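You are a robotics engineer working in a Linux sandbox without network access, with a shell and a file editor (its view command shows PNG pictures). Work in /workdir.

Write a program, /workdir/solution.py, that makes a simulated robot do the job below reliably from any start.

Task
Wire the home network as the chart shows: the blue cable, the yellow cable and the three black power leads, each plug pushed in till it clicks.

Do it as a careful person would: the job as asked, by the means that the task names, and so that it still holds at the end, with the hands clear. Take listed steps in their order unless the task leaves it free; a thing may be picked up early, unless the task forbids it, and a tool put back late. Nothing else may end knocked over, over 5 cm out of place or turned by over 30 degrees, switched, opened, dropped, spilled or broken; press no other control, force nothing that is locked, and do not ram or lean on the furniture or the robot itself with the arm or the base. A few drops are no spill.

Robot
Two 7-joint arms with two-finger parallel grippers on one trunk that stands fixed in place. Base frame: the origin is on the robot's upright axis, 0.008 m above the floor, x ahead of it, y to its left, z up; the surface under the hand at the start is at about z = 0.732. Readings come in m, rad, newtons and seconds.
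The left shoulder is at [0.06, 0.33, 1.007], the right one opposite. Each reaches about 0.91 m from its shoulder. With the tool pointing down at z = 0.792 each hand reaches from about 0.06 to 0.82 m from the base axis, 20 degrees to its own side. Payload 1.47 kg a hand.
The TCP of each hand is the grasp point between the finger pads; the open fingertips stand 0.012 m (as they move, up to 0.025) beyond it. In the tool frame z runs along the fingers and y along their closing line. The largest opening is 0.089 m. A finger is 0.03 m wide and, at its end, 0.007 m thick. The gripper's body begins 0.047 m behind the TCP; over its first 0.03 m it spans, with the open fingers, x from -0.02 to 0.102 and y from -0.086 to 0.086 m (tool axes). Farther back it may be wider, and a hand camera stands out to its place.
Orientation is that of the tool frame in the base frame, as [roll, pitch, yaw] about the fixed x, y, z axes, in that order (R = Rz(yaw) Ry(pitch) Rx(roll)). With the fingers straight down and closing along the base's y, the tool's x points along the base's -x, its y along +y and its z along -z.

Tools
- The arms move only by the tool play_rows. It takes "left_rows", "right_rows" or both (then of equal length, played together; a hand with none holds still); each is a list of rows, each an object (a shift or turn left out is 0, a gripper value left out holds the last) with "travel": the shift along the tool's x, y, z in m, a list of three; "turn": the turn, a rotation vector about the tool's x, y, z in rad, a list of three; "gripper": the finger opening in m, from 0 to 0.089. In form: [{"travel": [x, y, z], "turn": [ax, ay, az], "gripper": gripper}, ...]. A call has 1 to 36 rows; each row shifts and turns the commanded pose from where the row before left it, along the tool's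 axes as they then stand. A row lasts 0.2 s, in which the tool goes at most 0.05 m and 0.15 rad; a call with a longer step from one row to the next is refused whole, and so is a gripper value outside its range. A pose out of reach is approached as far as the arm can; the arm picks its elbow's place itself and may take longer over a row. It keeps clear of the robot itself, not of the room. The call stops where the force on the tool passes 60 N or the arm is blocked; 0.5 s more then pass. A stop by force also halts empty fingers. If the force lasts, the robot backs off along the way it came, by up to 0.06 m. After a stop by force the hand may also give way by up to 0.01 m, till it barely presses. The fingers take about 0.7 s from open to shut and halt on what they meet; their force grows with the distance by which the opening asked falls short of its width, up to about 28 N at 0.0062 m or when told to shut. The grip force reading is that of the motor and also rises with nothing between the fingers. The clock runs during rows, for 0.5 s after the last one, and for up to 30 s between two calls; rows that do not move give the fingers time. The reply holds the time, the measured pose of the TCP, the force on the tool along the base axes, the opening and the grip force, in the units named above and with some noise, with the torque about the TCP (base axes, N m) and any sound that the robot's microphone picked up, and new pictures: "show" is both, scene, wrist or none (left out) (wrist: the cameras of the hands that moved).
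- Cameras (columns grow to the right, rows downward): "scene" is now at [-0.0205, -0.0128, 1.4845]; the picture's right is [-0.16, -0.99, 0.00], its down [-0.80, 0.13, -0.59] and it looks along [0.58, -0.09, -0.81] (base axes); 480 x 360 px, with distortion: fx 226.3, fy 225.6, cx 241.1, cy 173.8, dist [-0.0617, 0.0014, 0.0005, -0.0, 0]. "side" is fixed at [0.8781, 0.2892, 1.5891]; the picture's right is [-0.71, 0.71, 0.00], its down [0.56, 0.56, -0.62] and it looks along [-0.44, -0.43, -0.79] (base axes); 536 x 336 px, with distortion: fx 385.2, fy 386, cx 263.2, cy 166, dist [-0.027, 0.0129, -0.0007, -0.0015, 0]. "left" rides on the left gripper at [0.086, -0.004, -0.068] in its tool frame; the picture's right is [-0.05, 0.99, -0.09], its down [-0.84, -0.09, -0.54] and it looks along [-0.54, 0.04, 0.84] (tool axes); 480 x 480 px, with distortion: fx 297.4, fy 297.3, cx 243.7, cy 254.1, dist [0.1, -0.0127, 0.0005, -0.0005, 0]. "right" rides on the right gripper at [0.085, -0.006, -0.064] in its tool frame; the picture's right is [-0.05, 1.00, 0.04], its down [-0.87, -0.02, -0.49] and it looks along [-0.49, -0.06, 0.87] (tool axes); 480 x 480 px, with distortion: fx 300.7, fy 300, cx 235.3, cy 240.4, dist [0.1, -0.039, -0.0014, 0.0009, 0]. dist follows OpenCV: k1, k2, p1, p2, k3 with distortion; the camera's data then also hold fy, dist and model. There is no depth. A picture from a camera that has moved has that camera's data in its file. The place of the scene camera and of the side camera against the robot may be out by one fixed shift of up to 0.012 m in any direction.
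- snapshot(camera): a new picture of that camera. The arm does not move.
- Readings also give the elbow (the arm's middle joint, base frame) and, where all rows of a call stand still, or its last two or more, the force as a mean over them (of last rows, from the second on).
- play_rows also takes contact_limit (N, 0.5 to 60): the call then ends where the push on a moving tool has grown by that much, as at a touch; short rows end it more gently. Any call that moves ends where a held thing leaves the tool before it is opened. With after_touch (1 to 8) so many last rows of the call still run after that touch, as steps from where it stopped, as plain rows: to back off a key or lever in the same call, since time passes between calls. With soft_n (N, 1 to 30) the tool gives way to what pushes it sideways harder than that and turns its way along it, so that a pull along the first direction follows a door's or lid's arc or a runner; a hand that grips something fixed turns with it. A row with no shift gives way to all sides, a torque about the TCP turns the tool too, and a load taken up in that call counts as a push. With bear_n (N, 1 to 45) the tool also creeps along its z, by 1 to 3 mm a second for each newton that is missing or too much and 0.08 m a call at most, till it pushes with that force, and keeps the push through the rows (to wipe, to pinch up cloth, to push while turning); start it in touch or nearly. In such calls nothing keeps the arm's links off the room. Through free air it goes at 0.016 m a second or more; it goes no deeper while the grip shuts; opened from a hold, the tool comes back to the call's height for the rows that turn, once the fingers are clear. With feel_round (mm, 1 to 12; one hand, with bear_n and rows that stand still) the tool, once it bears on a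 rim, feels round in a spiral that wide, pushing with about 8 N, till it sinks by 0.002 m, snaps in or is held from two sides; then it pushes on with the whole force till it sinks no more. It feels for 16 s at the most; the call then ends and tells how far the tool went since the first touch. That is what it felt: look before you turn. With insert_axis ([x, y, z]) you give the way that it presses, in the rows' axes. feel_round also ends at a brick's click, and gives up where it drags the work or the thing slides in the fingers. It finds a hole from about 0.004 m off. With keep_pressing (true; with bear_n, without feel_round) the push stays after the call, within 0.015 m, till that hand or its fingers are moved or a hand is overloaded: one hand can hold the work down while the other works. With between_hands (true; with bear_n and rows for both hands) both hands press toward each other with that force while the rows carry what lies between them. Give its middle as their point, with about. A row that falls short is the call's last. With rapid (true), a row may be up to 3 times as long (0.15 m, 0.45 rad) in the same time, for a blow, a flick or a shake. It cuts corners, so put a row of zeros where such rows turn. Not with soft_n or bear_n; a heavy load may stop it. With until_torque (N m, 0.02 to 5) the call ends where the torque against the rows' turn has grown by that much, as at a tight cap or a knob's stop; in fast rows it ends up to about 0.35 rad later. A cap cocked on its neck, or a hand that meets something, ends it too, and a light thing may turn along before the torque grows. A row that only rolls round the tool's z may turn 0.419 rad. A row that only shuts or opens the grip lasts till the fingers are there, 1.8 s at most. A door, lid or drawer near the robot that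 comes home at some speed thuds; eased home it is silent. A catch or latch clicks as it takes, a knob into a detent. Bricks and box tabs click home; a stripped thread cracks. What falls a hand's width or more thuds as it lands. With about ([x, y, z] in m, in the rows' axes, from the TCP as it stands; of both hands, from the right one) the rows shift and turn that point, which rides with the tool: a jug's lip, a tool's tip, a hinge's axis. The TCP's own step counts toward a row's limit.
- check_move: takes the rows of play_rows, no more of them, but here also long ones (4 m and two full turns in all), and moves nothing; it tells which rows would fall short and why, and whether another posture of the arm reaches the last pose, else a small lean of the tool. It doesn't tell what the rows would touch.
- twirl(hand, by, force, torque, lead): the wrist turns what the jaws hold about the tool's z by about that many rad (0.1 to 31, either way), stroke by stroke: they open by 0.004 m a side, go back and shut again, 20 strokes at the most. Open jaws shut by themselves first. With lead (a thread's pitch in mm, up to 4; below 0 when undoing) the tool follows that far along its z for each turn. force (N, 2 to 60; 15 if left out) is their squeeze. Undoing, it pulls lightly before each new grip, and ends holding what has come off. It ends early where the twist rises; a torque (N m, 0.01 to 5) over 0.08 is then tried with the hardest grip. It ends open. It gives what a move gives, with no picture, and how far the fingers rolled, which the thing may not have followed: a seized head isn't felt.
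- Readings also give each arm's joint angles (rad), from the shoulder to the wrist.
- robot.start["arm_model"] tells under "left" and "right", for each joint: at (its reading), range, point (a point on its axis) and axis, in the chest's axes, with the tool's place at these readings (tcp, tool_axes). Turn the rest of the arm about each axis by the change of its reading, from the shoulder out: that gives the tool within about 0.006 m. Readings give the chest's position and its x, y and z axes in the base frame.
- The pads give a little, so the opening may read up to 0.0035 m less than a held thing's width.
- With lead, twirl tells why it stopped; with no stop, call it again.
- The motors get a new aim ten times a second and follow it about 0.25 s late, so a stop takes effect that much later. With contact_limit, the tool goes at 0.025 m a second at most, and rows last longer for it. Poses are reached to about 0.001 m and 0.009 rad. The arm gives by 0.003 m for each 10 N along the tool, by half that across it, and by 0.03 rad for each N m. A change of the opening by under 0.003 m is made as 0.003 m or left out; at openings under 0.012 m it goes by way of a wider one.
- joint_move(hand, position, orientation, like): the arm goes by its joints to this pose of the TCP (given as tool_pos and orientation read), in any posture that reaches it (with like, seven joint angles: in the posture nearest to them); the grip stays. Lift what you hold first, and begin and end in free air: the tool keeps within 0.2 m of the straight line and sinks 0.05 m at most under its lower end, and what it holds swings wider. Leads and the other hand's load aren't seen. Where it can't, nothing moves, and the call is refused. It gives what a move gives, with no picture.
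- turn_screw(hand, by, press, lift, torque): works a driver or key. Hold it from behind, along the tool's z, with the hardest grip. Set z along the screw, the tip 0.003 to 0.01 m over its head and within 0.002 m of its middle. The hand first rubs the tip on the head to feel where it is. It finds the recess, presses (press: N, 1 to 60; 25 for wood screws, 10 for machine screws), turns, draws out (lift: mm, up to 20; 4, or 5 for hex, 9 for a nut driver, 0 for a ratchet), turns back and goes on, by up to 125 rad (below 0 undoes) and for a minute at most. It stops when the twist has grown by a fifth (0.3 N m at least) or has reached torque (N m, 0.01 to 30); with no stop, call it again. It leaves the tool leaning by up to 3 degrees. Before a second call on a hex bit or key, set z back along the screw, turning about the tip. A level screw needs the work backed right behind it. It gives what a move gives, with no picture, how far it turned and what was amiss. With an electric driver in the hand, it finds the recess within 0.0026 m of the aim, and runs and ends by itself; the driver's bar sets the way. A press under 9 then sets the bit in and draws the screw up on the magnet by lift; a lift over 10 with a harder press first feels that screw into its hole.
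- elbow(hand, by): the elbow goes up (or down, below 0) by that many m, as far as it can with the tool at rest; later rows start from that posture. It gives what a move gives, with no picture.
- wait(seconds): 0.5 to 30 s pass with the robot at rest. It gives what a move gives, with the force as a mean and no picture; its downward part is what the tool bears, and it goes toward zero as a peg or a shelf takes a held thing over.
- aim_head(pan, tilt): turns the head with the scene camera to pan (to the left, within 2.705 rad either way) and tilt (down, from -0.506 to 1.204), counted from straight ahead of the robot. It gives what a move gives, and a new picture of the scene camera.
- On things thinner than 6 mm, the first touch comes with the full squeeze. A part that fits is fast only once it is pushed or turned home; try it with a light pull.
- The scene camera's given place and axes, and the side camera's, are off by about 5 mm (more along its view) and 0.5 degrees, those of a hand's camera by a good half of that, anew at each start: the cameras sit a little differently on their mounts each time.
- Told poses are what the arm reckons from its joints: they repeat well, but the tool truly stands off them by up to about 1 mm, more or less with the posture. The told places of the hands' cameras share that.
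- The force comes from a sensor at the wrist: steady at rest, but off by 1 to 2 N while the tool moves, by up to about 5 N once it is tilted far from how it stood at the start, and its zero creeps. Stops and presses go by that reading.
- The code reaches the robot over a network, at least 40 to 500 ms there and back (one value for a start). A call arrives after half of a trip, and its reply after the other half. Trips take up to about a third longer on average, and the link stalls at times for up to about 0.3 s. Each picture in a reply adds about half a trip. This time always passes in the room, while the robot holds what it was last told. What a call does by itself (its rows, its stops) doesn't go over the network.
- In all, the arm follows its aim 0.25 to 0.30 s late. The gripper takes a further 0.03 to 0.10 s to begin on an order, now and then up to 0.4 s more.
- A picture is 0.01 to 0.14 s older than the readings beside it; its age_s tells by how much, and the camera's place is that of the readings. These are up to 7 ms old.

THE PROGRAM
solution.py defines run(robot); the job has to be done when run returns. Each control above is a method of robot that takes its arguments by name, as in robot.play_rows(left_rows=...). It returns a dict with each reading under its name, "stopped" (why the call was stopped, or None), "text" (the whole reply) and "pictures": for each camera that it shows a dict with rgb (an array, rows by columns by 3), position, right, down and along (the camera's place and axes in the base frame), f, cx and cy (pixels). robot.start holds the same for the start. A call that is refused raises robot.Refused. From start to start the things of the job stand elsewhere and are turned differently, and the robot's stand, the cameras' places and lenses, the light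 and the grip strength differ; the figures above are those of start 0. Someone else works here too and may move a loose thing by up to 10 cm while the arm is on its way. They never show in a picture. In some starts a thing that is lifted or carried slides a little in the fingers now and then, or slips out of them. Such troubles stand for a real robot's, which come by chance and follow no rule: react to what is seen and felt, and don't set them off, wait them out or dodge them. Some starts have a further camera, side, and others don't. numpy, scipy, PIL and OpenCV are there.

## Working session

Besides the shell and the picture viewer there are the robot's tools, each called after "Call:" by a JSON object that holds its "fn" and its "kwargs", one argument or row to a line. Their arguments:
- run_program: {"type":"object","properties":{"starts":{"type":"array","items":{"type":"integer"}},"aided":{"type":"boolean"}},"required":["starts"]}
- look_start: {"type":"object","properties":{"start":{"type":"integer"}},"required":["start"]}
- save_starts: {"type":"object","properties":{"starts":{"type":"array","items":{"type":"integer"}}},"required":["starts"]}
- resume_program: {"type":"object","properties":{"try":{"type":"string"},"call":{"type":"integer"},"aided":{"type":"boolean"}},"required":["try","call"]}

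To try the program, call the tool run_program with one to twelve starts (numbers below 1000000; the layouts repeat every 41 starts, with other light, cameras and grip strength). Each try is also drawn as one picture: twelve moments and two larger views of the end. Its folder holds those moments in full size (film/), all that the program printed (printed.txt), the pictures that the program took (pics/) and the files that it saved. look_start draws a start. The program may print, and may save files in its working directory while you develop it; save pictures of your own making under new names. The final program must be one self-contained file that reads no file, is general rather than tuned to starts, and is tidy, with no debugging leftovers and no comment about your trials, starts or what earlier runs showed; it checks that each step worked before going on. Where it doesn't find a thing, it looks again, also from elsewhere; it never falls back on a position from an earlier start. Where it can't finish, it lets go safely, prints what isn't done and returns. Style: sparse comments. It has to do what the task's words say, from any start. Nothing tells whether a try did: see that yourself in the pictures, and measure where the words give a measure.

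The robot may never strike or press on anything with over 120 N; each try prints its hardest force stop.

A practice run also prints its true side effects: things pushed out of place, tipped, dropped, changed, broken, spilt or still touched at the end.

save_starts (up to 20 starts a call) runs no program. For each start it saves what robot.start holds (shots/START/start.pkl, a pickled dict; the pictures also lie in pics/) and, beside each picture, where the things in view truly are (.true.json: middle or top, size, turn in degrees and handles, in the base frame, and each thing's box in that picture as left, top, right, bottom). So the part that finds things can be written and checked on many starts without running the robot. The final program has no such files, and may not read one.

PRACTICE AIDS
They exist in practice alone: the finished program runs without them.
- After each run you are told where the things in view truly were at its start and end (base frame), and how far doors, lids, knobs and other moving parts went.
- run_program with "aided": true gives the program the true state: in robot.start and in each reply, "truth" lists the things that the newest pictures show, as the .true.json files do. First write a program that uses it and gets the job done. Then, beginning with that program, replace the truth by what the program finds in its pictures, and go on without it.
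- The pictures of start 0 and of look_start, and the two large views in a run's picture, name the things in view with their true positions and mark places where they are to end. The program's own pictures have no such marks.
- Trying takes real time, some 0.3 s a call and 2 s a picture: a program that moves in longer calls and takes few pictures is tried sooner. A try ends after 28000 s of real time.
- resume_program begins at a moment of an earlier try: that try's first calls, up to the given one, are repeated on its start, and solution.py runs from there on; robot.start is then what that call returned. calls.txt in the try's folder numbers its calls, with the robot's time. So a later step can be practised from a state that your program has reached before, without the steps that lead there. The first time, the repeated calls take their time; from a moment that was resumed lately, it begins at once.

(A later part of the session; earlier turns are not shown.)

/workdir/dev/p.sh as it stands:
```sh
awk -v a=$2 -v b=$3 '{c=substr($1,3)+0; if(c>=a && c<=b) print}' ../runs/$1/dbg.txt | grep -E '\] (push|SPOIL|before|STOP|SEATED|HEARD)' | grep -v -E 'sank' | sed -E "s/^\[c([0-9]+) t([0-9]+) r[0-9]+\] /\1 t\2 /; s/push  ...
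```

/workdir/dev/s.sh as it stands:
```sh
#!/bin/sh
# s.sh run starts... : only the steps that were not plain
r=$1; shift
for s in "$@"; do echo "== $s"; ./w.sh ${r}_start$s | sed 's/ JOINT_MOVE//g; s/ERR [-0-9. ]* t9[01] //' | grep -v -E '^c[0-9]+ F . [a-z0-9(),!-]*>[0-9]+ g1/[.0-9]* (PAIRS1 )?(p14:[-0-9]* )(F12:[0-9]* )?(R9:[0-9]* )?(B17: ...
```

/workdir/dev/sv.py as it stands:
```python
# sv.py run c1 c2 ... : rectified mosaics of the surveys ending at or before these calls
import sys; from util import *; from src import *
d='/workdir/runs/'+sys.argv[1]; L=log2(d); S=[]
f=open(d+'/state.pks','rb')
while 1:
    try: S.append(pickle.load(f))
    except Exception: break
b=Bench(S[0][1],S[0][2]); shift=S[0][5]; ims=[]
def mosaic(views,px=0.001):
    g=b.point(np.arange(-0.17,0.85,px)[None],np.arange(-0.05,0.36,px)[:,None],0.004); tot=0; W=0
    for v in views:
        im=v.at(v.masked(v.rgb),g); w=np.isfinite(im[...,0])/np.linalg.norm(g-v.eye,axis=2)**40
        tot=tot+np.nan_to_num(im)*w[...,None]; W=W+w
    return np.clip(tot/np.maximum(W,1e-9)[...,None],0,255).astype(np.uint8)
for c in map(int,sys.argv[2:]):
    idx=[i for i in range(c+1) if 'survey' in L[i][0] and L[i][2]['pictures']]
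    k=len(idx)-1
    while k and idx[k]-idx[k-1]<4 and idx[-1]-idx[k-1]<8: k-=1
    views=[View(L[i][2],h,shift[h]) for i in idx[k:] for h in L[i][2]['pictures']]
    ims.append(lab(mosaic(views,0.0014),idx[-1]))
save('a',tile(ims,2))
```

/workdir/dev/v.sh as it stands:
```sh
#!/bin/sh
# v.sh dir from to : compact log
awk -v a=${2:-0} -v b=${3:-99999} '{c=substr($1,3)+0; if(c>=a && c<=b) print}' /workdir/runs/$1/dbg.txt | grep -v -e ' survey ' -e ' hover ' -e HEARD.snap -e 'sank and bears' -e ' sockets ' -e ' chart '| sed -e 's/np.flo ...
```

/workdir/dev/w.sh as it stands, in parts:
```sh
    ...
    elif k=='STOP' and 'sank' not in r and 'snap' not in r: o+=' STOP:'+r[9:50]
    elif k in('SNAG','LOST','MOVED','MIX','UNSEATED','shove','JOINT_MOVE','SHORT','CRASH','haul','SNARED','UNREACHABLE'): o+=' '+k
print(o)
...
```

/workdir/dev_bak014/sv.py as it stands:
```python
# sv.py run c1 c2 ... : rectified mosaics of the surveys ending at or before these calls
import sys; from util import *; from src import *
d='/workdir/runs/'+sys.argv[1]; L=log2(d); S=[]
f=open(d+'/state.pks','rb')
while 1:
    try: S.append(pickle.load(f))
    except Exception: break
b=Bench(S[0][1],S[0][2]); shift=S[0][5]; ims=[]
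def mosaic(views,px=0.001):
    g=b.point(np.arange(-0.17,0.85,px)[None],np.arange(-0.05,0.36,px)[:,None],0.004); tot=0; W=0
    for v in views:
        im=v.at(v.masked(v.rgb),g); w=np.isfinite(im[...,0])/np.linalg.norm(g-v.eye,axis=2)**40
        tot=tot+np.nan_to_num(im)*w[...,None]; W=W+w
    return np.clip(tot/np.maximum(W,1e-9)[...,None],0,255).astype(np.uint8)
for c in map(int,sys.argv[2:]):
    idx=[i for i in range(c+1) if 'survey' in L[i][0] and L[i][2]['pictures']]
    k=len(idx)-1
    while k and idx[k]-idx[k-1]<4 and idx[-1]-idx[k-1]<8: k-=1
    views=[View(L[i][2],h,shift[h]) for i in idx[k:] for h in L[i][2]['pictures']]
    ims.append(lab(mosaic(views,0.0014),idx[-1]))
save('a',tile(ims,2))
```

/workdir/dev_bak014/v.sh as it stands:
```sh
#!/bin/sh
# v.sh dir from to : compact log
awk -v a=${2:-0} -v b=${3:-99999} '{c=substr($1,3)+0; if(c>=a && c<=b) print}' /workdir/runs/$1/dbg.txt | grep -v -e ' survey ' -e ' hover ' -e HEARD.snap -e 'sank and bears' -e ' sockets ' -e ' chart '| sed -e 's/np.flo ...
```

Call:
{"fn": "run_program", "kwargs": {
  "starts": [120,121,112,110,118,117,84,129,108,130,83,101],
  "aided": true
}}

```text
start 120: the program ran to its end; ended at 1471 s after 568 calls; force stops 0; side effects: none; picture: runs/022_start120/film.png
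truly, at the start (base frame, m): blue network cable middle [0.359, 0.026, 0.746]; blue network plug middle [0.438, 0.307, 0.748], turned -25.0 degrees; blue network plug middle [0.382, -0.27, 0.749], turned -171.0 degrees; yellow network cable middle [0.446, -0.112, 0.745]; yellow network plug middle [0.434, 0.106, 0.748], turned -7.0 degrees; yellow network plug middle [0.527, -0.314, 0.749], turned -149.0 degrees; black power lead middle [0.355, -0.078, 0.744]; black power plug middle [0.412, 0.189, 0.748], turned -20.0 degrees; black power plug middle [0.372, -0.347, 0.748], turned -152.0 degrees; black power lead middle [0.498, 0.062, 0.744]; black power plug middle [0.467, 0.295, 0.748], turned 39.0 degrees; black power plug middle [0.511, -0.203, 0.748], turned 180.0 degrees; black power lead middle [0.519, -0.156, 0.744]; black power plug middle [0.511, 0.106, 0.748], turned -15.0 degrees; black power plug middle [0.507, -0.417, 0.748], turned -178.0 degrees
truly, at the end (base frame, m): blue network cable middle [0.438, -0.138, 0.761]; blue network plug middle [0.575, 0.043, 0.786], turned -94.0 degrees; blue network plug middle [0.549, -0.333, 0.786], turned -94.0 degrees; yellow network cable middle [0.487, 0.215, 0.765]; yellow network plug middle [0.587, 0.222, 0.786], turned -95.0 degrees; yellow network plug middle [0.581, 0.131, 0.786], turned -94.0 degrees; black power lead middle [0.435, -0.086, 0.764]; black power plug middle [0.569, -0.003, 0.786], turned -94.0 degrees; black power plug middle [0.56, -0.144, 0.786], turned -94.0 degrees; black power lead middle [0.468, 0.108, 0.757]; black power plug middle [0.59, 0.282, 0.786], turned -94.0 degrees; black power plug middle [0.563, -0.096, 0.786], turned -96.0 degrees; black power lead middle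 [0.454, -0.174, 0.78]; black power plug middle [0.556, -0.192, 0.786], turned -94.0 degrees; black power plug middle [0.55, -0.287, 0.786], turned 2.0 degrees
real time 2047

start 121: the program ran to its end; ended at 1208 s after 532 calls; force stops 0; side effects: none; picture: runs/022_start121/film.png
truly, at the start (base frame, m): blue network cable middle [0.44, 0.004, 0.744]; blue network plug middle [0.388, 0.298, 0.748], turned 26.0 degrees; blue network plug middle [0.457, -0.297, 0.748], turned -172.0 degrees; yellow network cable middle [0.484, -0.005, 0.744]; yellow network plug middle [0.448, 0.216, 0.748], turned 11.0 degrees; yellow network plug middle [0.51, -0.226, 0.748], turned -174.0 degrees; black power lead middle [0.534, -0.121, 0.743]; black power plug middle [0.496, 0.158, 0.747], turned 8.0 degrees; black power plug middle [0.573, -0.399, 0.747], turned -172.0 degrees; black power lead middle [0.639, -0.042, 0.743]; black power plug middle [0.639, 0.223, 0.747], turned 14.0 degrees; black power plug middle [0.687, -0.303, 0.747], turned -169.0 degrees; black power lead middle [0.567, -0.032, 0.743]; black power plug middle [0.558, 0.227, 0.747], turned -47.0 degrees; black power plug middle [0.591, -0.297, 0.747], turned 142.0 degrees
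truly, at the end (base frame, m): blue network cable middle [0.553, -0.164, 0.758]; blue network plug middle [0.671, 0.037, 0.785], turned -88.0 degrees; blue network plug middle [0.683, -0.34, 0.785], turned -89.0 degrees; yellow network cable middle [0.61, 0.102, 0.776]; yellow network plug middle [0.665, 0.215, 0.785], turned -86.0 degrees; yellow network plug middle [0.668, 0.124, 0.785], turned -87.0 degrees; black power lead middle [0.559, -0.136, 0.753]; black power plug middle [0.575, 0.017, 0.762], turned -118.0 degrees; black power plug middle [0.68, -0.294, 0.785], turned -88.0 degrees; black power lead middle [0.54, -0.089, 0.758]; black power plug middle [0.671, -0.009, 0.785], turned 92.0 degrees; black power plug middle [0.676, -0.151, 0.785], turned 92.0 degrees; black power lead middle [0.566, 0.073, 0.756]; black power plug middle [0.661, 0.276, 0.785], turned -88.0 degrees
Not done: a black plug is not plugged in
real time 1623

start 112: the program ran to its end; ended at 1028 s after 408 calls; force stops 0; side effects: none; picture: runs/022_start112/film.png
truly, at the start (base frame, m): blue network cable middle [0.49, 0.001, 0.752]; blue network plug middle [0.453, 0.294, 0.755], turned 23.0 degrees; blue network plug middle [0.537, -0.291, 0.755], turned 173.0 degrees; yellow network cable middle [0.436, 0.056, 0.752]; yellow network plug middle [0.406, 0.274, 0.755], turned -2.0 degrees; yellow network plug middle [0.432, -0.165, 0.755], turned 173.0 degrees; black power lead middle [0.482, -0.121, 0.751]; black power plug middle [0.469, 0.16, 0.755], turned 2.0 degrees; black power plug middle [0.496, -0.402, 0.755], turned -177.0 degrees; black power lead middle [0.596, -0.019, 0.752]; black power plug middle [0.505, 0.243, 0.755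], turned 30.0 degrees; black power plug middle [0.672, -0.289, 0.755], turned -154.0 degrees; black power lead middle [0.57, -0.101, 0.751]; black power plug middle [0.625, 0.156, 0.755], turned -22.0 degrees; black power plug middle [0.549, -0.359, 0.755], turned 129.0 degrees
truly, at the end (base frame, m): blue network cable middle [0.542, -0.126, 0.765]; blue network plug middle [0.645, 0.059, 0.792], turned -85.0 degrees; blue network plug middle [0.673, -0.316, 0.793], turned -88.0 degrees; yellow network cable middle [0.548, 0.131, 0.778]; yellow network plug middle [0.632, 0.237, 0.793], turned -85.0 degrees; yellow network plug middle [0.638, 0.146, 0.793], turned -83.0 degrees; black power lead middle [0.549, -0.188, 0.766]; black power plug middle [0.661, -0.176, 0.793], turned -86.0 degrees; black power plug middle [0.668, -0.271, 0.793], turned 177.0 degrees; black power lead middle [0.537, 0.089, 0.765]; black power plug middle [0.625, 0.297, 0.792], turned -85.0 degrees; black power plug middle [0.654, -0.081, 0.793], turned -86.0 degrees; black power lead middle [0.549, -0.103, 0.768]; black power plug middle [0.646, 0.013, 0.792], turned -86.0 degrees; black power plug middle [0.656, -0.129, 0.792], turned -86.0 degrees
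real time 1414

start 110: the program ran to its end; ended at 920 s after 316 calls; force stops 0; side effects: none; picture: runs/022_start110/film.png
truly, at the start (base frame, m): blue network cable middle [0.327, -0.14, 0.745]; blue network plug middle [0.328, 0.154, 0.748], turned -17.0 degrees; blue network plug middle [0.337, -0.432, 0.748], turned -158.0 degrees; yellow network cable middle [0.343, 0.058, 0.744]; yellow network plug middle [0.369, 0.277, 0.748], turned -19.0 degrees; yellow network plug middle [0.375, -0.159, 0.748], turned -166.0 degrees; black power lead middle [0.368, 0.011, 0.744]; black power plug middle [0.425, 0.268, 0.747], turned -4.0 degrees; black power plug middle [0.309, -0.249, 0.747], turned 144.0 degrees; black power lead middle [0.494, -0.031, 0.744]; black power plug middle [0.479, 0.224, 0.747], turned 36.0 degrees; black power plug middle [0.394, -0.248, 0.747], turned 128.0 degrees; black power lead middle [0.514, -0.082, 0.744]; black power plug middle [0.555, 0.188, 0.747], turned -8.0 degrees; black power plug middle [0.5, -0.357, 0.747], turned 173.0 degrees
truly, at the end (base frame, m): blue network cable middle [0.433, -0.119, 0.76]; blue network plug middle [0.573, 0.042, 0.785], turned -95.0 degrees; blue network plug middle [0.538, -0.333, 0.785], turned -95.0 degrees; yellow network cable middle [0.469, 0.178, 0.765]; yellow network plug middle [0.59, 0.221, 0.785], turned -96.0 degrees; yellow network plug middle [0.581, 0.13, 0.785], turned -95.0 degrees; black power lead middle [0.426, -0.041, 0.76]; black power plug middle [0.567, -0.003, 0.785], turned -95.0 degrees; black power plug middle [0.554, -0.145, 0.785], turned -95.0 degrees; black power lead middle [0.491, 0.082, 0.757]; black power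 plug middle [0.593, 0.281, 0.785], turned -95.0 degrees; black power plug middle [0.558, -0.097, 0.785], turned -95.0 degrees; black power lead middle [0.481, -0.154, 0.761]; black power plug middle [0.55, -0.192, 0.785], turned -95.0 degrees; black power plug middle [0.541, -0.287, 0.785], turned 85.0 degrees
real time 1183

start 118: the program ran to its end; ended at 859 s after 338 calls; force stops 0; side effects: none; picture: runs/022_start118/film.png
truly, at the start (base frame, m): blue network cable middle [0.491, -0.146, 0.754]; blue network plug middle [0.398, 0.133, 0.756], turned 12.0 degrees; blue network plug middle [0.5, -0.437, 0.756], turned 164.0 degrees; yellow network cable middle [0.45, 0.101, 0.756]; yellow network plug middle [0.422, 0.314, 0.757], turned 25.0 degrees; yellow network plug middle [0.417, -0.117, 0.757], turned 169.0 degrees; black power lead middle [0.474, 0.02, 0.752]; black power plug middle [0.475, 0.299, 0.756], turned 0.0 degrees; black power plug middle [0.487, -0.258, 0.756], turned 169.0 degrees; black power lead middle [0.611, -0.083, 0.752]; black power plug middle [0.564, 0.187, 0.756], turned -15.0 degrees; black power plug middle [0.694, -0.35, 0.756], turned -164.0 degrees; black power lead middle [0.572, 0.013, 0.754]; black power plug middle [0.503, 0.264, 0.756], turned 13.0 degrees; black power plug middle [0.617, -0.251, 0.756], turned -149.0 degrees
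truly, at the end (base frame, m): blue network cable middle [0.576, -0.126, 0.768]; blue network plug middle [0.668, 0.057, 0.794], turned -86.0 degrees; blue network plug middle [0.694, -0.319, 0.794], turned -86.0 degrees; yellow network cable middle [0.545, 0.175, 0.774]; yellow network plug middle [0.656, 0.235, 0.794], turned -86.0 degrees; yellow network plug middle [0.662, 0.144, 0.794], turned -86.0 degrees; black power lead middle [0.576, 0.072, 0.765]; black power plug middle [0.651, 0.295, 0.794], turned -86.0 degrees; black power plug middle [0.676, -0.083, 0.794], turned -86.0 degrees; black power lead middle [0.594, -0.172, 0.769]; black power plug middle [0.682, -0.178, 0.794], turned -88.0 degrees; black power plug middle [0.689, -0.274, 0.794], turned 171.0 degrees; black power lead middle [0.601, -0.045, 0.773]; black power plug middle [0.67, 0.011, 0.794], turned -87.0 degrees; black power plug middle [0.679, -0.131, 0.794], turned -86.0 degrees
real time 1268

start 117: the program ran to its end; ended at 1312 s after 536 calls; force stops 0; side effects: none; picture: runs/022_start117/film.png
truly, at the start (base frame, m): blue network cable middle [0.342, 0.031, 0.738]; blue network plug middle [0.278, 0.326, 0.741], turned 10.0 degrees; blue network plug middle [0.365, -0.268, 0.741], turned 178.0 degrees; yellow network cable middle [0.442, 0.252, 0.739]; yellow network plug middle [0.468, 0.472, 0.741], turned -16.0 degrees; yellow network plug middle [0.425, 0.029, 0.742], turned 173.0 degrees; black power lead middle [0.547, -0.059, 0.737]; black power plug middle [0.517, 0.199, 0.741], turned -11.0 degrees; black power plug middle [0.453, -0.29, 0.741], turned 143.0 degrees; black power lead middle [0.391, 0.135, 0.737]; black power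 plug middle [0.361, 0.379, 0.741], turned -60.0 degrees; black power plug middle [0.411, -0.12, 0.741], turned 154.0 degrees; black power lead middle [0.508, 0.089, 0.737]; black power plug middle [0.501, 0.34, 0.741], turned 10.0 degrees; black power plug middle [0.482, -0.174, 0.741], turned 164.0 degrees
truly, at the end (base frame, m): blue network cable middle [0.458, -0.004, 0.753]; blue network plug middle [0.568, 0.192, 0.779], turned -86.0 degrees; blue network plug middle [0.6, -0.184, 0.779], turned -86.0 degrees; yellow network cable middle [0.454, 0.281, 0.758]; yellow network plug middle [0.553, 0.37, 0.779], turned -84.0 degrees; yellow network plug middle [0.561, 0.279, 0.779], turned -84.0 degrees; black power lead middle [0.547, -0.038, 0.757]; black power plug middle [0.587, -0.044, 0.779], turned -85.0 degrees; black power plug middle [0.595, -0.138, 0.779], turned -85.0 degrees; black power lead middle [0.474, 0.24, 0.764]; black power plug middle [0.546, 0.429, 0.779], turned 98.0 degrees; black power plug middle [0.578, 0.053, 0.779], turned -88.0 degrees; black power lead middle [0.499, 0.093, 0.752]; black power plug middle [0.571, 0.146, 0.779], turned -86.0 degrees
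real time 2038

start 84: the program ran to its end; ended at 878 s after 315 calls; force stops 0; side effects: none; picture: runs/022_start84/film.png
truly, at the start (base frame, m): blue network cable middle [0.347, -0.026, 0.751]; blue network plug middle [0.338, 0.274, 0.754], turned -3.0 degrees; blue network plug middle [0.433, -0.312, 0.754], turned -154.0 degrees; yellow network cable middle [0.33, 0.06, 0.753]; yellow network plug middle [0.3, 0.278, 0.754], turned 0.0 degrees; yellow network plug middle [0.42, -0.139, 0.754], turned -146.0 degrees; black power lead middle [0.489, -0.137, 0.751]; black power plug middle [0.468, 0.136, 0.754], turned -4.0 degrees; black power plug middle [0.553, -0.408, 0.754], turned -179.0 degrees; black power lead middle [0.449, 0.065, 0.751]; black power plug middle [0.403, 0.343, 0.754], turned 10.0 degrees; black power plug middle [0.474, -0.214, 0.754], turned -178.0 degrees; black power lead middle [0.495, 0.008, 0.751]; black power plug middle [0.467, 0.257, 0.754], turned -23.0 degrees; black power plug middle [0.544, -0.246, 0.754], turned 173.0 degrees
truly, at the end (base frame, m): blue network cable middle [0.473, -0.122, 0.768]; blue network plug middle [0.588, 0.072, 0.792], turned -87.0 degrees; blue network plug middle [0.61, -0.304, 0.792], turned -87.0 degrees; yellow network cable middle [0.465, 0.192, 0.771]; yellow network plug middle [0.578, 0.251, 0.792], turned -87.0 degrees; yellow network plug middle [0.583, 0.16, 0.792], turned -87.0 degrees; black power lead middle [0.47, -0.196, 0.765]; black power plug middle [0.6, -0.163, 0.792], turned -88.0 degrees; black power plug middle [0.606, -0.258, 0.792], turned -86.0 degrees; black power lead middle [0.479, 0.107, 0.764]; black power plug middle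 [0.573, 0.311, 0.792], turned -86.0 degrees; black power plug middle [0.594, -0.067, 0.792], turned -86.0 degrees; black power lead middle [0.495, -0.051, 0.766]; black power plug middle [0.589, 0.027, 0.792], turned -87.0 degrees; black power plug middle [0.598, -0.115, 0.792], turned -86.0 degrees
real time 1127

start 129: the program ran to its end; ended at 1197 s after 497 calls; force stops 0; side effects: none; picture: runs/022_start129/film.png
truly, at the start (base frame, m): blue network cable middle [0.319, 0.081, 0.751]; blue network plug middle [0.297, 0.384, 0.755], turned 4.0 degrees; blue network plug middle [0.341, -0.221, 0.755], turned -176.0 degrees; yellow network cable middle [0.252, 0.094, 0.751]; yellow network plug middle [0.347, 0.278, 0.756], turned -42.0 degrees; yellow network plug middle [0.299, -0.094, 0.755], turned -139.0 degrees; black power lead middle [0.497, 0.084, 0.751]; black power plug middle [0.492, 0.366, 0.754], turned 1.0 degrees; black power plug middle [0.503, -0.197, 0.754], turned -179.0 degrees; black power lead middle [0.49, 0.029, 0.752]; black power plug middle [0.534, 0.305, 0.754], turned -10.0 degrees; black power plug middle [0.4, -0.227, 0.754], turned 140.0 degrees; black power lead middle [0.455, 0.023, 0.752]; black power plug middle [0.377, 0.288, 0.754], turned 27.0 degrees; black power plug middle [0.543, -0.236, 0.755], turned -158.0 degrees
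truly, at the end (base frame, m): blue network cable middle [0.431, -0.066, 0.769]; blue network plug middle [0.549, 0.127, 0.792], turned -88.0 degrees; blue network plug middle [0.564, -0.25, 0.792], turned -88.0 degrees; yellow network cable middle [0.329, 0.29, 0.755]; yellow network plug middle [0.542, 0.306, 0.792], turned -88.0 degrees; yellow network plug middle [0.178, 0.276, 0.628], turned 106.0 degrees; black power lead middle [0.451, 0.164, 0.763]; black power plug middle [0.538, 0.366, 0.792], turned -88.0 degrees; black power plug middle [0.552, -0.013, 0.792], turned -87.0 degrees; black power lead middle [0.477, 0.061, 0.766]; black power plug middle [0.549, 0.081, 0.792], turned -88.0 degrees; black power plug middle [0.555, -0.061, 0.792], turned 120.0 degrees; black power lead middle [0.475, -0.09, 0.77]; black power plug middle [0.557, -0.109, 0.792], turned -88.0 degrees; black power plug middle [0.561, -0.204, 0.792], turned 92.0 degrees
Not done: a yellow plug is not plugged in
real time 1471

start 108: the program ran to its end; ended at 973 s after 382 calls; force stops 0; side effects: none; picture: runs/022_start108/film.png
truly, at the start (base frame, m): blue network cable middle [0.435, -0.128, 0.734]; blue network plug middle [0.379, 0.169, 0.737], turned 9.0 degrees; blue network plug middle [0.474, -0.427, 0.737], turned -168.0 degrees; yellow network cable middle [0.431, 0.075, 0.733]; yellow network plug middle [0.453, 0.296, 0.737], turned -17.0 degrees; yellow network plug middle [0.41, -0.148, 0.737], turned 173.0 degrees; black power lead middle [0.473, 0.065, 0.735]; black power plug middle [0.499, 0.331, 0.736], turned 18.0 degrees; black power plug middle [0.485, -0.173, 0.737], turned 157.0 degrees; black power lead middle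 [0.542, -0.035, 0.733]; black power plug middle [0.562, 0.235, 0.736], turned -33.0 degrees; black power plug middle [0.463, -0.293, 0.736], turned 152.0 degrees; black power lead middle [0.642, -0.14, 0.733]; black power plug middle [0.677, 0.139, 0.736], turned -5.0 degrees; black power plug middle [0.63, -0.421, 0.736], turned 175.0 degrees
truly, at the end (base frame, m): blue network cable middle [0.526, -0.127, 0.749]; blue network plug middle [0.667, 0.054, 0.774], turned -94.0 degrees; blue network plug middle [0.639, -0.322, 0.774], turned -95.0 degrees; yellow network cable middle [0.563, 0.18, 0.754]; yellow network plug middle [0.681, 0.233, 0.774], turned -95.0 degrees; yellow network plug middle [0.674, 0.142, 0.775], turned -94.0 degrees; black power lead middle [0.58, 0.086, 0.743]; black power plug middle [0.684, 0.293, 0.774], turned -94.0 degrees; black power plug middle [0.655, -0.085, 0.774], turned -95.0 degrees; black power lead middle [0.588, -0.074, 0.745]; black power plug middle [0.662, 0.008, 0.774], turned -95.0 degrees; black power plug middle [0.651, -0.133, 0.774], turned -95.0 degrees; black power lead middle [0.61, -0.17, 0.748]; black power plug middle [0.647, -0.181, 0.774], turned -94.0 degrees; black power plug middle [0.641, -0.275, 0.774], turned 85.0 degrees
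real time 1329

start 130: the program ran to its end; ended at 1025 s after 385 calls; force stops 0; side effects: none; picture: runs/022_start130/film.png
truly, at the start (base frame, m): blue network cable middle [0.32, -0.029, 0.749]; blue network plug middle [0.291, 0.273, 0.753], turned 8.0 degrees; blue network plug middle [0.347, -0.33, 0.752], turned -175.0 degrees; yellow network cable middle [0.379, 0.144, 0.749]; yellow network plug middle [0.335, 0.358, 0.752], turned -9.0 degrees; yellow network plug middle [0.416, -0.076, 0.752], turned -170.0 degrees; black power lead middle [0.323, 0.076, 0.748]; black power plug middle [0.268, 0.352, 0.752], turned 11.0 degrees; black power plug middle [0.379, -0.199, 0.752], turned -169.0 degrees; black power lead middle [0.487, 0.014, 0.748]; black power plug middle [0.504, 0.295, 0.752], turned -4.0 degrees; black power plug middle [0.468, -0.267, 0.752], turned 176.0 degrees; black power lead middle [0.495, -0.055, 0.749]; black power plug middle [0.537, 0.163, 0.752], turned -60.0 degrees; black power plug middle [0.535, -0.315, 0.752], turned -158.0 degrees
truly, at the end (base frame, m): blue network cable middle [0.453, -0.087, 0.765]; blue network plug middle [0.558, 0.114, 0.79], turned -83.0 degrees; blue network plug middle [0.601, -0.26, 0.79], turned -84.0 degrees; yellow network cable middle [0.446, 0.189, 0.771]; yellow network plug middle [0.536, 0.292, 0.789], turned -83.0 degrees; yellow network plug middle [0.547, 0.201, 0.79], turned -81.0 degrees; black power lead middle [0.445, 0.151, 0.769]; black power plug middle [0.527, 0.351, 0.79], turned -82.0 degrees; black power plug middle [0.571, -0.025, 0.789], turned -84.0 degrees; black power lead middle [0.438, -0.001, 0.76]; black power plug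 middle [0.561, 0.068, 0.789], turned -84.0 degrees; black power plug middle [0.578, -0.073, 0.79], turned -83.0 degrees; black power lead middle [0.501, -0.095, 0.769]; black power plug middle [0.583, -0.12, 0.79], turned -84.0 degrees; black power plug middle [0.594, -0.215, 0.79], turned -66.0 degrees
real time 1484

start 83: the program ran to its end; ended at 1036 s after 402 calls; force stops 0; side effects: none; picture: runs/022_start83/film.png
truly, at the start (base frame, m): blue network cable middle [0.397, -0.122, 0.753]; blue network plug middle [0.545, 0.107, 0.813], turned -57.0 degrees; blue network plug middle [0.246, -0.366, 0.74], turned 126.0 degrees; yellow network cable middle [0.261, 0.006, 0.737]; yellow network plug middle [0.286, 0.223, 0.74], turned -27.0 degrees; yellow network plug middle [0.296, -0.211, 0.74], turned -163.0 degrees; black power lead middle [0.385, -0.197, 0.736]; black power plug middle [0.46, 0.073, 0.739], turned -9.0 degrees; black power plug middle [0.315, -0.465, 0.739], turned -180.0 degrees; black power lead middle [0.342, -0.021, 0.736]; black power plug middle [0.371, 0.236, 0.739], turned -1.0 degrees; black power plug middle [0.328, -0.256, 0.739], turned 117.0 degrees; black power lead middle [0.473, -0.085, 0.736]; black power plug middle [0.431, 0.172, 0.739], turned 54.0 degrees; black power plug middle [0.46, -0.345, 0.739], turned 136.0 degrees; wiring chart middle [0.741, -0.115, 0.859], turned -92.0 degrees
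truly, at the end (base frame, m): blue network cable middle [0.377, -0.191, 0.75]; blue network plug middle [0.49, -0.01, 0.777], turned -89.0 degrees; blue network plug middle [0.497, -0.386, 0.777], turned -89.0 degrees; yellow network cable middle [0.397, 0.067, 0.764]; yellow network plug middle [0.487, 0.169, 0.777], turned -87.0 degrees; yellow network plug middle [0.488, 0.078, 0.777], turned -87.0 degrees; black power lead middle [0.406, -0.232, 0.758]; black power plug middle [0.492, -0.246, 0.777], turned -89.0 degrees; black power plug middle [0.494, -0.341, 0.777], turned 91.0 degrees; black power lead middle [0.378, 0.035, 0.751]; black power plug middle [0.484, 0.229, 0.777], turned -89.0 degrees; black power plug middle [0.491, -0.15, 0.777], turned -89.0 degrees; black power lead middle [0.421, -0.13, 0.753]; black power plug middle [0.489, -0.056, 0.777], turned -90.0 degrees; black power plug middle [0.491, -0.198, 0.777], turned -88.0 degrees
real time 1304

start 101: the program ran to its end; ended at 834 s after 330 calls; force stops 0; side effects: none; picture: runs/022_start101/film.png
truly, at the start (base frame, m): blue network cable middle [0.231, -0.199, 0.735]; blue network plug middle [0.262, 0.101, 0.739], turned -1.0 degrees; blue network plug middle [0.251, -0.484, 0.739], turned -141.0 degrees; yellow network cable middle [0.388, 0.045, 0.736]; yellow network plug middle [0.365, 0.261, 0.739], turned -1.0 degrees; yellow network plug middle [0.356, -0.172, 0.739], turned 162.0 degrees; black power lead middle [0.407, -0.201, 0.736]; black power plug middle [0.474, 0.051, 0.739], turned -26.0 degrees; black power plug middle [0.369, -0.458, 0.738], turned -166.0 degrees; black power lead middle [0.452, 0.003, 0.734]; black power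 plug middle [0.432, 0.284, 0.738], turned 4.0 degrees; black power plug middle [0.47, -0.278, 0.738], turned -176.0 degrees; black power lead middle [0.378, -0.135, 0.735]; black power plug middle [0.313, 0.122, 0.738], turned 41.0 degrees; black power plug middle [0.44, -0.387, 0.738], turned -135.0 degrees; wiring chart middle [0.763, -0.127, 0.857], turned -87.0 degrees
truly, at the end (base frame, m): blue network cable middle [0.382, -0.196, 0.751]; blue network plug middle [0.512, -0.009, 0.776], turned -91.0 degrees; blue network plug middle [0.507, -0.385, 0.776], turned -91.0 degrees; yellow network cable middle [0.417, 0.097, 0.751]; yellow network plug middle [0.514, 0.171, 0.776], turned -92.0 degrees; yellow network plug middle [0.513, 0.079, 0.776], turned -91.0 degrees; black power lead middle [0.394, -0.233, 0.75]; black power plug middle [0.507, -0.244, 0.776], turned -92.0 degrees; black power plug middle [0.506, -0.34, 0.776], turned -91.0 degrees; black power lead middle [0.4, 0.045, 0.749]; black power plug middle [0.514, 0.23, 0.776], turned -91.0 degrees; black power plug middle [0.508, -0.148, 0.776], turned -91.0 degrees; black power lead middle [0.414, -0.073, 0.749]; black power plug middle [0.51, -0.054, 0.776], turned -92.0 degrees; black power plug middle [0.508, -0.197, 0.775], turned -91.0 degrees
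real time 1137
```

```bash
cd /workdir/dev; ./s.sh 022 120 121 112 110 118 117 84 129 108 130 83 101 2>&1 | sed 's/ SHORT//g' | cut -c1-200
```

```text
== 120
c120 S l u8(-12,168,7,71)->4 g1/.011 lay(-30,220,63 c0.00)
c185 F r l7(387,55,7,-48)->2 g0/.008 short0.0014 spare-0.0013 END lay(420,120,-50 c0.00)
c205 F r l7(413,123,7,-74)->2 g1/.013 SNAG SNAG SNAG SNAG lay(405,170,-79 c0.00) SNAG SNAG
c237 S l a1(285,88,7,67)!->9 ERR 0.2 -0.2 -0.7 90 t78 g0/.000 lay(165,220,49 c0.00)
c258 F r l7(415,130,7,-78)->2 g1/.000 tow0.2124/0.0183 pinch0.0043
c281 F r l7(268,217,7,-101)->2 g1/.000 p14:5 R9:6 B17:6 B22:7 B26:12 OK
c375 F r a1(166,221,7,63)!->9 ERR 0.8 -0.2 -0.9 88 t84 g0/.015 lay(195,130,60 c0.00)
c395 F r a1(191,130,7,48)!->9 ERR 0.7 0.3 -1.9 89 t83 g0/.000 lay(210,90,43 c0.00)
c415 F r a1(207,92,7,45)!->9 ERR 0.5 0.5 -1.9 89 t83 g0/.000 lay(195,130,33 c0.01)
c435 F r a1(194,131,7,41)!->9 ERR 0.5 -0.1 -1.9 89 t83 g0/.000 lay(225,100,33 c0.00)
c455 S l a1(222,101,7,30)!->9 ERR 0.2 -0.1 -1.9 91 t83 g0/.000 lay(90,80,24 c0.00)
c475 F l u8(137,241,7,93)->4 g1/.004 p14:5 R9:7 B17:7 B22:8 B26:12 OK
c499 F r a1(88,84,7,37)!->9 ERR -0.2 -0.3 -0.5 90 t72 g0/.000 lay(210,80,32 c0.00)
c520 F r a1(207,77,7,3)!->9 ERR 0.1 0.4 0.0 89 t80 g1/.000 p14:4 R9:5 B17:5 B22:9 OK
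== 121
c75 S l a0(24,321,7,-84)!->8 NONE
c106 F r a1(567,109,7,-125)->6 g1/.037 short0.0017 spare0.0017 lay(645,170,-106 c0.00) SNAG LOST MIX
c149 S l a0(203,320,7,-95)!->8 NONE
c180 F l a4(108,68,7,80)!->5 g1/.000 p14:8 OK haul
c202 F r a0(353,156,7,103)!->8 NONE haul
c212 F r a0(353,156,7,103)!->8 NONE
c243 F l l6(131,212,7,95)->1 g1/.109 short0.0039 spare0.0002 p14:11 OK
c283 F l l7(410,214,7,-103)->2 g0/.007 shortinf spare-1.0000
c300 F r l7(410,215,7,-103)->2 g0/.003 short0.0009 spare-0.0016 END lay(360,250,-100 c0.00)
c319 F l l7(359,248,7,-99)->2 g0/.000 short0.0006 spare-0.0009 END lay(285,200,-99 c0.01)
c452 S l a0(189,320,7,-99)!->8 NONE
c462 S l a0(27,320,7,-88)!->8 NONE haul
c472 F r a0(27,320,7,-88)!->8 NONE haul
c483 F r a0(27,320,7,-88)!->8 NONE haul
c493 F r a0(27,320,7,-88)!->8 NONE haul
c503 F r a0(27,320,7,-88)!->8 NONE
== 112
c116 F r a4(127,180,7,85)->8 g0/.000 shortinf spare-1.0000
c366 F l u8(112,214,7,127)->4 g1/.081 short0.0037 spare0.0002 p14:3 F12:9 OK
== 110
c178 F r l7(408,193,7,-92)->2 g1/.066 p14:4 R9:6 B17:6 B22:7 B26:11 OK
c279 F l u8(118,281,7,106)->4 g1/.000 p14:5 R9:7 B17:8 B22:8 B26:12 OK
== 118
c126 F l a0(41,194,7,93)->0 g1/.014 p14:3 R9:4 B17:4 B22:5 B26:8 OK
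c170 F l l6(-42,241,7,112)->1 g1/.000 p14:3 F12:4 R9:5 B17:5 B22:6 B26:10 OK
c249 F r a5(680,99,7,-97)!->9 g1/.000 p14:1 F12:3 R9:4 B17:4 B22:4 B26:8 OK
== 117
c49 S l l7(384,167,7,-102)->2 ERR -3.6 0.9 -0.6 0 t88 g0/.023 lay(555,160,-96 c0.00)
c129 F l a4(86,67,7,100)->5 g1/.000 p14:4 R9:4 B17:4 B22:5 B26:9 OK
c178 F l a0(100,216,7,70)->0 g1/.138 tow0.0465/0.0465 pinch0.0027
c245 F l l7(411,170,7,-98)->2 g0/.000 STOP:n row 1 (left hand): the held thing left  short0.0007 spare-0.0290
c261 F l l7(402,169,7,-91)->2 g1/.174 p14:-2 F12:0 F12:0 F12:-0 lay(405,120,-86 c0.00)
c341 F r a3(686,146,7,-121)->9 g1/.000 p14:3 R9:4 B17:4 B22:6 B26:9 OK
c365 F r u9(587,238,7,-87)->10 g1/.000 STOP:n row 4 (right hand): the held thing left SNAG LOST
c412 F l u8(81,142,7,88)->4 g0/.036 lay(105,200,95 c0.00) SNAG SNAG
c436 F l u8(92,152,7,107)->4 ERR -0.2 -0.2 2.9 -8 t83 g1/.062 SNAG SNAG SNAG SNAG lay(120,220,99 c0.00) SNAG SNAG
c469 F l u8(102,184,7,96)->4 g0/.024 tow0.1191/0.0099 pinch0.004
c491 F l u8(244,208,7,62)->4 g1/.000 p14:5 R9:6 B17:6 B22:7 B26:12 OK
== 84
c68 F r a4(167,131,7,82)->8 g1/.000 p14:-1 F12:4 R9:5 B17:6 B22:8 OK
== 129
c186 F l l6(81,209,7,46)->1 g1/.000 p14:7 R9:8 B17:12 OK haul pinch0.0 haul pinch0.0
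c294 F r u9(574,233,7,-88)->10 g1/.000 p14:-1 F12:1 F12:-2 F12:1 R9:1 B17:1 B22:2 B26:2 R12:2 B24:2 B31:4 R19:3 B38:10 B45:17 lay(570,190,-81 c0.00)
c341 F r u9(566,187,7,-51)->10 g1/.000 p14:4 R9:6 B17:6 B22:7 B26:11 OK
c388 F l u8(149,249,7,95)->4 g1/.008 p14:11 OK haul pinch0.0 haul pinch0.0 haul pinch0.0 haul pinch0.0
== 108
c85 F r a1(488,175,7,-107)->6 g1/.000 p14:1 F12:4 R9:4 B17:4 B22:5 B26:9 OK
c187 F l l6(19,244,7,75)->1 g1/.000 p14:-4 F12:4 R9:5 B17:9 OK
c243 F r a3(607,183,7,-134)->7 g1/.001 p14:2 F12:3 R9:4 B17:4 B22:4 B26:8 OK
c294 F r u9(700,187,7,-81)->10 g1/.000 p14:4 R9:6 B17:6 B22:11 OK
== 130
c157 F l a0(-28,272,7,94)->0 UNREACHABLE g1/.000 p14:-1 F12:4 R9:4 B17:5 B22:9 OK
c274 F l u8(95,155,7,83)->4 g1/.072 short0.0036 spare0.0001 SNAG SNAG SNAG SNAG lay(105,200,87 c0.00)
c303 F l u8(110,166,7,94)->4 g1/.038 tow0.1268/0.0242 pinch0.0039
== 83
c30 S l u8(124,-44,76,32)->4 g0/.006 lay(15,80,31 c0.01)
c71 F l a4(156,43,7,85)->8 g0/.000 lay(135,110,80 c0.00)
c91 F l a4(136,111,7,81)->8 g1/.000 p14:2 F12:9 OK
c115 F l a2(56,67,7,137)->5 g0/.011 lay(105,110,109 c0.00)
c135 F l a2(94,115,7,100)->5 g1/.000 p14:10 OK
c156 S l u8(3,83,7,47)->4 g0/.000 lay(90,80,48 c0.00)
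c176 F l a0(-26,119,7,58)->0 g1/.000 p14:10 OK
c197 S l u8(85,81,7,40)->4 g0/.000 lay(150,80,39 c0.00)
c217 F l l6(3,213,7,62)->1 g1/.000 p14:1 F12:12 OK
c364 F l u8(115,105,7,58)->4 g1/.000 p14:13 OK
== 101
c71 F r a2(162,47,7,68)->8 g1/.069 short0.0033 spare-0.0001 p14:3 R9:4 B17:4 B22:8 OK
c242 F r u9(715,267,7,-47)->10 UNREACHABLE g0/.000 lay(705,220,-50 c0.00)
```

```bash
cd /workdir/dev; grep 'survey black' ../runs/022_start121/dbg.txt | sed -E 's/ r[0-9]*\]/]/; s/survey black//; s/ ERR[^)]*\)/!)/g' | tr -d "'" | cut -c1-260 | sed -n '1,12p'; python3 sv.py 022_start121 75 106 130 149 180 202
```

```text
[c16 t44]  [0.9  0.88 0.88 0.86 0.78 0.77 0.23 0.2 ] [a0(111,182,7,95 m0.88), a1(569,103,7,-129 m0.90), a2(44,119,7,39 m0.86), a3(670,124,7,-84 m0.88), a4(52,38,7,99 m0.77), a5(577,7,7,-80 m0.78)]
[c54 t119]  [0.87 0.86 0.83 0.81 0.79 0.77 0.33 0.31 0.27] [a0(111,182,7,95 m0.86), a1(567,108,7,-125 m0.79), a2(44,120,7,43 m0.81), a3(669,126,7,-84 m0.83), a4(66,38,7,88 m0.77), a5(612,82,7,-65 m0.87)]
[c74 t167]  [0.89 0.85 0.81 0.76 0.71 0.4  0.28 0.24 0.22] [a0(24,321,7,-84 m0.40!), a1(567,107,7,-125 m0.81), a2(44,120,7,39 m0.76), a3(671,125,7,-84 m0.85), a4(66,37,7,84 m0.71), a5(612,82,7,-65 m0.89)]
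[c84 t189]  [0.87 0.85 0.8  0.79 0.73 0.3  0.23 0.23 0.21] [a0(24,321,7,-84 m0.00!), a1(567,107,7,-125 m0.79), a2(44,120,7,43 m0.80), a3(671,125,7,-84 m0.85), a4(66,38,7,88 m0.73), a5(612,82,7,-65 m0.87)]
[c105 t240]  [0.88 0.85 0.81 0.8  0.76 0.25 0.24 0.24 0.22] [a0(24,321,7,-84 m0.00!), a1(567,109,7,-125 m0.81), a2(45,120,7,39 m0.80), a3(669,126,7,-84 m0.85), a4(67,37,7,88 m0.76), a5(612,82,7,-65 m0.88)]
[c126 t290]  [0.88 0.81 0.73 0.71 0.63 0.33 0.3  0.3  0.27] [a0(24,321,7,-84 m0.00!), a1(592,107,7,-103 m0.73), a2(46,120,7,58 m0.81), a3(668,129,7,-73 m0.88), a4(78,39,7,84 m0.71), a5(624,124,7,-110 m0.63)]
[c148 t350]  [0.89 0.88 0.86 0.74 0.47 0.41 0.39 0.31 0.25] [a0(203,320,7,-95 m0.47!), a2(-28,126,7,73 m0.88), a3(667,130,7,-76 m0.89), a4(53,52,7,69 m0.74!), a5(456,31,7,16 m0.86!)]
[c158 t373]  [0.88 0.87 0.82 0.71 0.41 0.29 0.29 0.23 0.23] [a0(321,160,7,91 m0.41!), a2(-29,127,7,69 m0.88), a3(667,130,7,-76 m0.87), a4(54,51,7,69 m0.71!), a5(456,32,7,16 m0.82!)]
[c179 t422]  [0.87 0.87 0.81 0.69 0.29 0.29 0.27 0.23 0.22] [a0(353,156,7,103 m0.29!), a2(-28,126,7,69 m0.87), a3(668,130,7,-73 m0.87), a4(108,68,7,80 m0.69!), a5(570,79,7,1 m0.81!)]
[c201 t477]  [0.87 0.86 0.81 0.29 0.22 0.22 0.22 0.2  0.2 ] [a0(353,156,7,103 m0.00!), a2(-29,127,7,73 m0.86), a3(668,130,7,-73 m0.87), a5(583,71,7,9 m0.81!)]
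[c211 t502]  [0.87 0.85 0.85 0.35 0.31 0.25 0.22 0.21 0.21] [a0(353,156,7,103 m0.00!), a2(-29,127,7,73 m0.85), a3(668,130,7,-76 m0.87), a5(583,71,7,9 m0.85!)]
[c221 t525]  [0.87 0.84 0.82 0.35 0.29 0.28 0.27 0.24 0.23] [a0(353,156,7,103 m0.00!), a2(-29,127,7,73 m0.84), a3(668,130,7,-73 m0.87), a5(583,71,7,9 m0.82!)]
```

View /workdir/v/a.png

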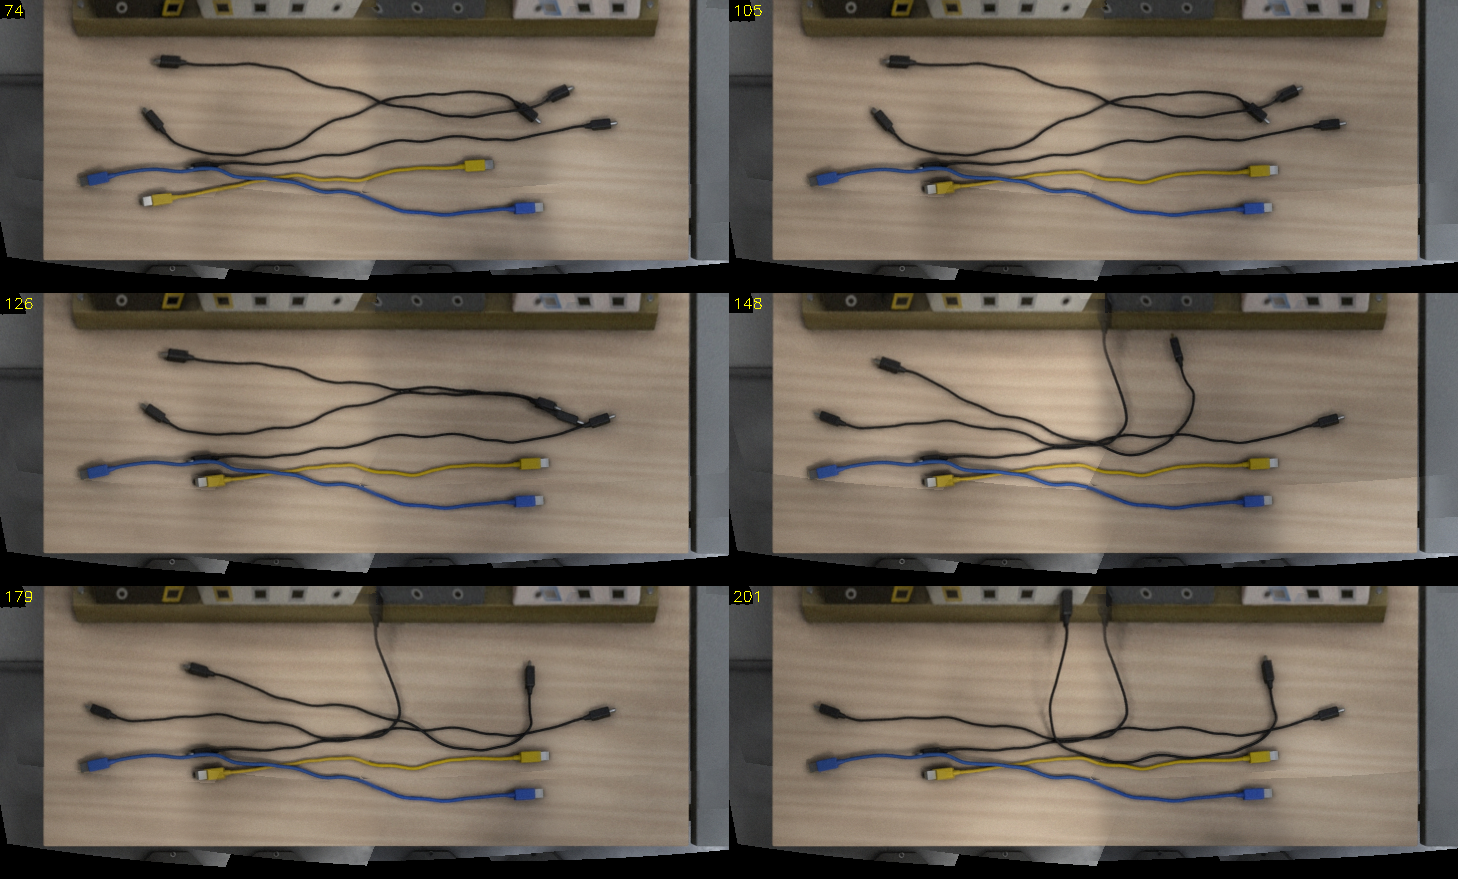

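```bash
cd /workdir/dev; ./w.sh 022_start129 0 215 | sed 's/ JOINT_MOVE//g' | cut -c1-150; sh v.sh 022_start129 186 500 | grep -E 'haul|cord|pinch' | cut -c1-150; sh p.sh 022_start129 294 340 | cut -c1-120;  python3 sv.py 022_start129 30 186 212 250
```

```text
 MIX MIX MIX MIX MIX MIX
c30 S l a4(58,20,5,76)->8 g0/.000 END PAIRS1 lay(15,120,92 c0.00)
c57 F r a1(557,72,7,-92)->6 g0/.000 lay(555,110,-88 c0.00)
c78 S r a5(606,27,7,-69)->9 g0/.000 END lay(630,130,-72 c0.00)
c99 F r a1(556,110,7,-92)->6 g1/.000 p14:3 R9:4 B17:7 OK
c121 F l a4(13,120,7,91)->5 g1/.002 p14:8 OK
c143 F l a2(84,172,7,106)->8 g1/.012 p14:5 R9:9 OK
c164 F l a0(-14,58,7,102)->0 g1/.000 p14:6 R9:9 OK
c186 F l l6(81,209,7,46)->1 g1/.000 p14:7 R9:8 B17:12 OK haul
[c210 t516] haul yellow [0.056 0.296 0.003] 0.5
[c214 t524] cord [0.061 0.301 0.014] 0.02 0.6241
[c218 t533] pinch 0.0 0.0391 [0.4 0.1 0.2]
[c228 t554] haul yellow [0.054 0.296 0.003] 0.5
[c232 t562] cord [0.059 0.301 0.002] -2.2837 0.3806
[c236 t569] pinch 0.0 0.0384 [0.4 0. 0.4]
[c410 t1055] haul yellow [0.054 0.296 0.003] 0.5
[c414 t1062] cord [0.059 0.301 0.004] -2.2837 0.3926
[c418 t1069] pinch 0.0 0.0378 [0.2 0.2 0.2]
[c428 t1088] haul yellow [0.054 0.296 0.003] 0.5
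[c432 t1096] cord [0.059 0.301 0.002] -2.2837 0.3875
[c436 t1103] pinch 0.0 0.039 [0.1 0.5 0.3]
[c446 t1121] haul yellow [0.056 0.296 0.003] 0.5
[c450 t1128] cord [0.061 0.301 0.016] 0.02 0.6174
[c454 t1138] pinch 0.0 0.0395 [0.3 0.3 0.2]
[c464 t1160] haul yellow [0.054 0.296 0.003] 0.5
[c468 t1168] cord [0.059 0.301 0.002] -2.2837 0.3851
[c472 t1175] pinch 0.0 0.037 [0.3 0.4 0.4]
305 t744 before tip [-0.7 4.4 0.1] rot [0 0 0] F [0 1 -1] w 14.8 true [-1 27 -2] 14 0 slip -10
306 t746 14 tip [0.3 0.9 -3.6] rot [0 0 0] F [0 1 -1] w 14.8 true [0 23 -6] 14 0 slip -11
309 t765 F12 tip [0.6 -0.7 -4.2] rot [0 -1 0] F [-1 9 -8] w 15.2 true [1 22 -5] 15 0 slip -11
312 t784 F12 tip [-7.9 2.5 6.4] rot [0 0 0] F [1 8 -2] w 14.8 true [-8 25 4] 15 0 slip -11
315 t802 F12 tip [0.9 -0.9 -3.5] rot [0 0 0] F [0 2 0] w 14.8 true [1 22 -5] 14 0 slip -10
316 t809 R9 tip [0.4 -0.6 -3.7] rot [0 -1 0] F [1 9 2] w 14.8 true [0 22 -5] 14 0 slip -11
317 t812 B17 tip [0.4 -0.6 -3.8] rot [0 -1 0] F [2 17 5] w 14.8 true [0 22 -5] 14 0 slip -11
318 t815 B22 tip [0.2 -1.5 -4.1] rot [0 -2 -1] F [4 24 5] w 15.2 true [0 21 -5] 14 0 slip -11
319 t817 B26 tip [0.3 -2 -4.3] rot [0 -2 -1] F [3 27 4] w 15.2 true [0 21 -5] 15 0 slip -10
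320 t825 R12 tip [0.3 -1.5 -4.5] rot [0 -1 0] F [-1 14 -3] w 14.8 true [0 22 -6] 16 0 slip -10
321 t828 B24 tip [0.5 -1.8 -4.5] rot [0 -2 -1] F [1 23 1] w 15.2 true [0 21 -5] 15 0 slip -10
322 t830 B31 tip [0.3 -3.5 -6.4] rot [1 -2 -1] F [2 31 3] w 15.2 true [0 20 -6] 19 0 slip -10
323 t838 R19 tip [0.5 -3.2 -6.6] rot [0 -2 0] F [1 18 -6] w 14.8 true [0 21 -7] 19 0 slip -9
324 t840 B38 tip [0.2 -9.5 -11.8] rot [0 -3 0] F [1 33 -6] w 15.2 true [0 19 -11] 31 0 slip -5
325 t843 B45 tip [0.4 -17.3 -13.1] rot [0 -3 -1] F [6 46 6] w 14.8 true [0 18 -11] 35 0 slip 0
```

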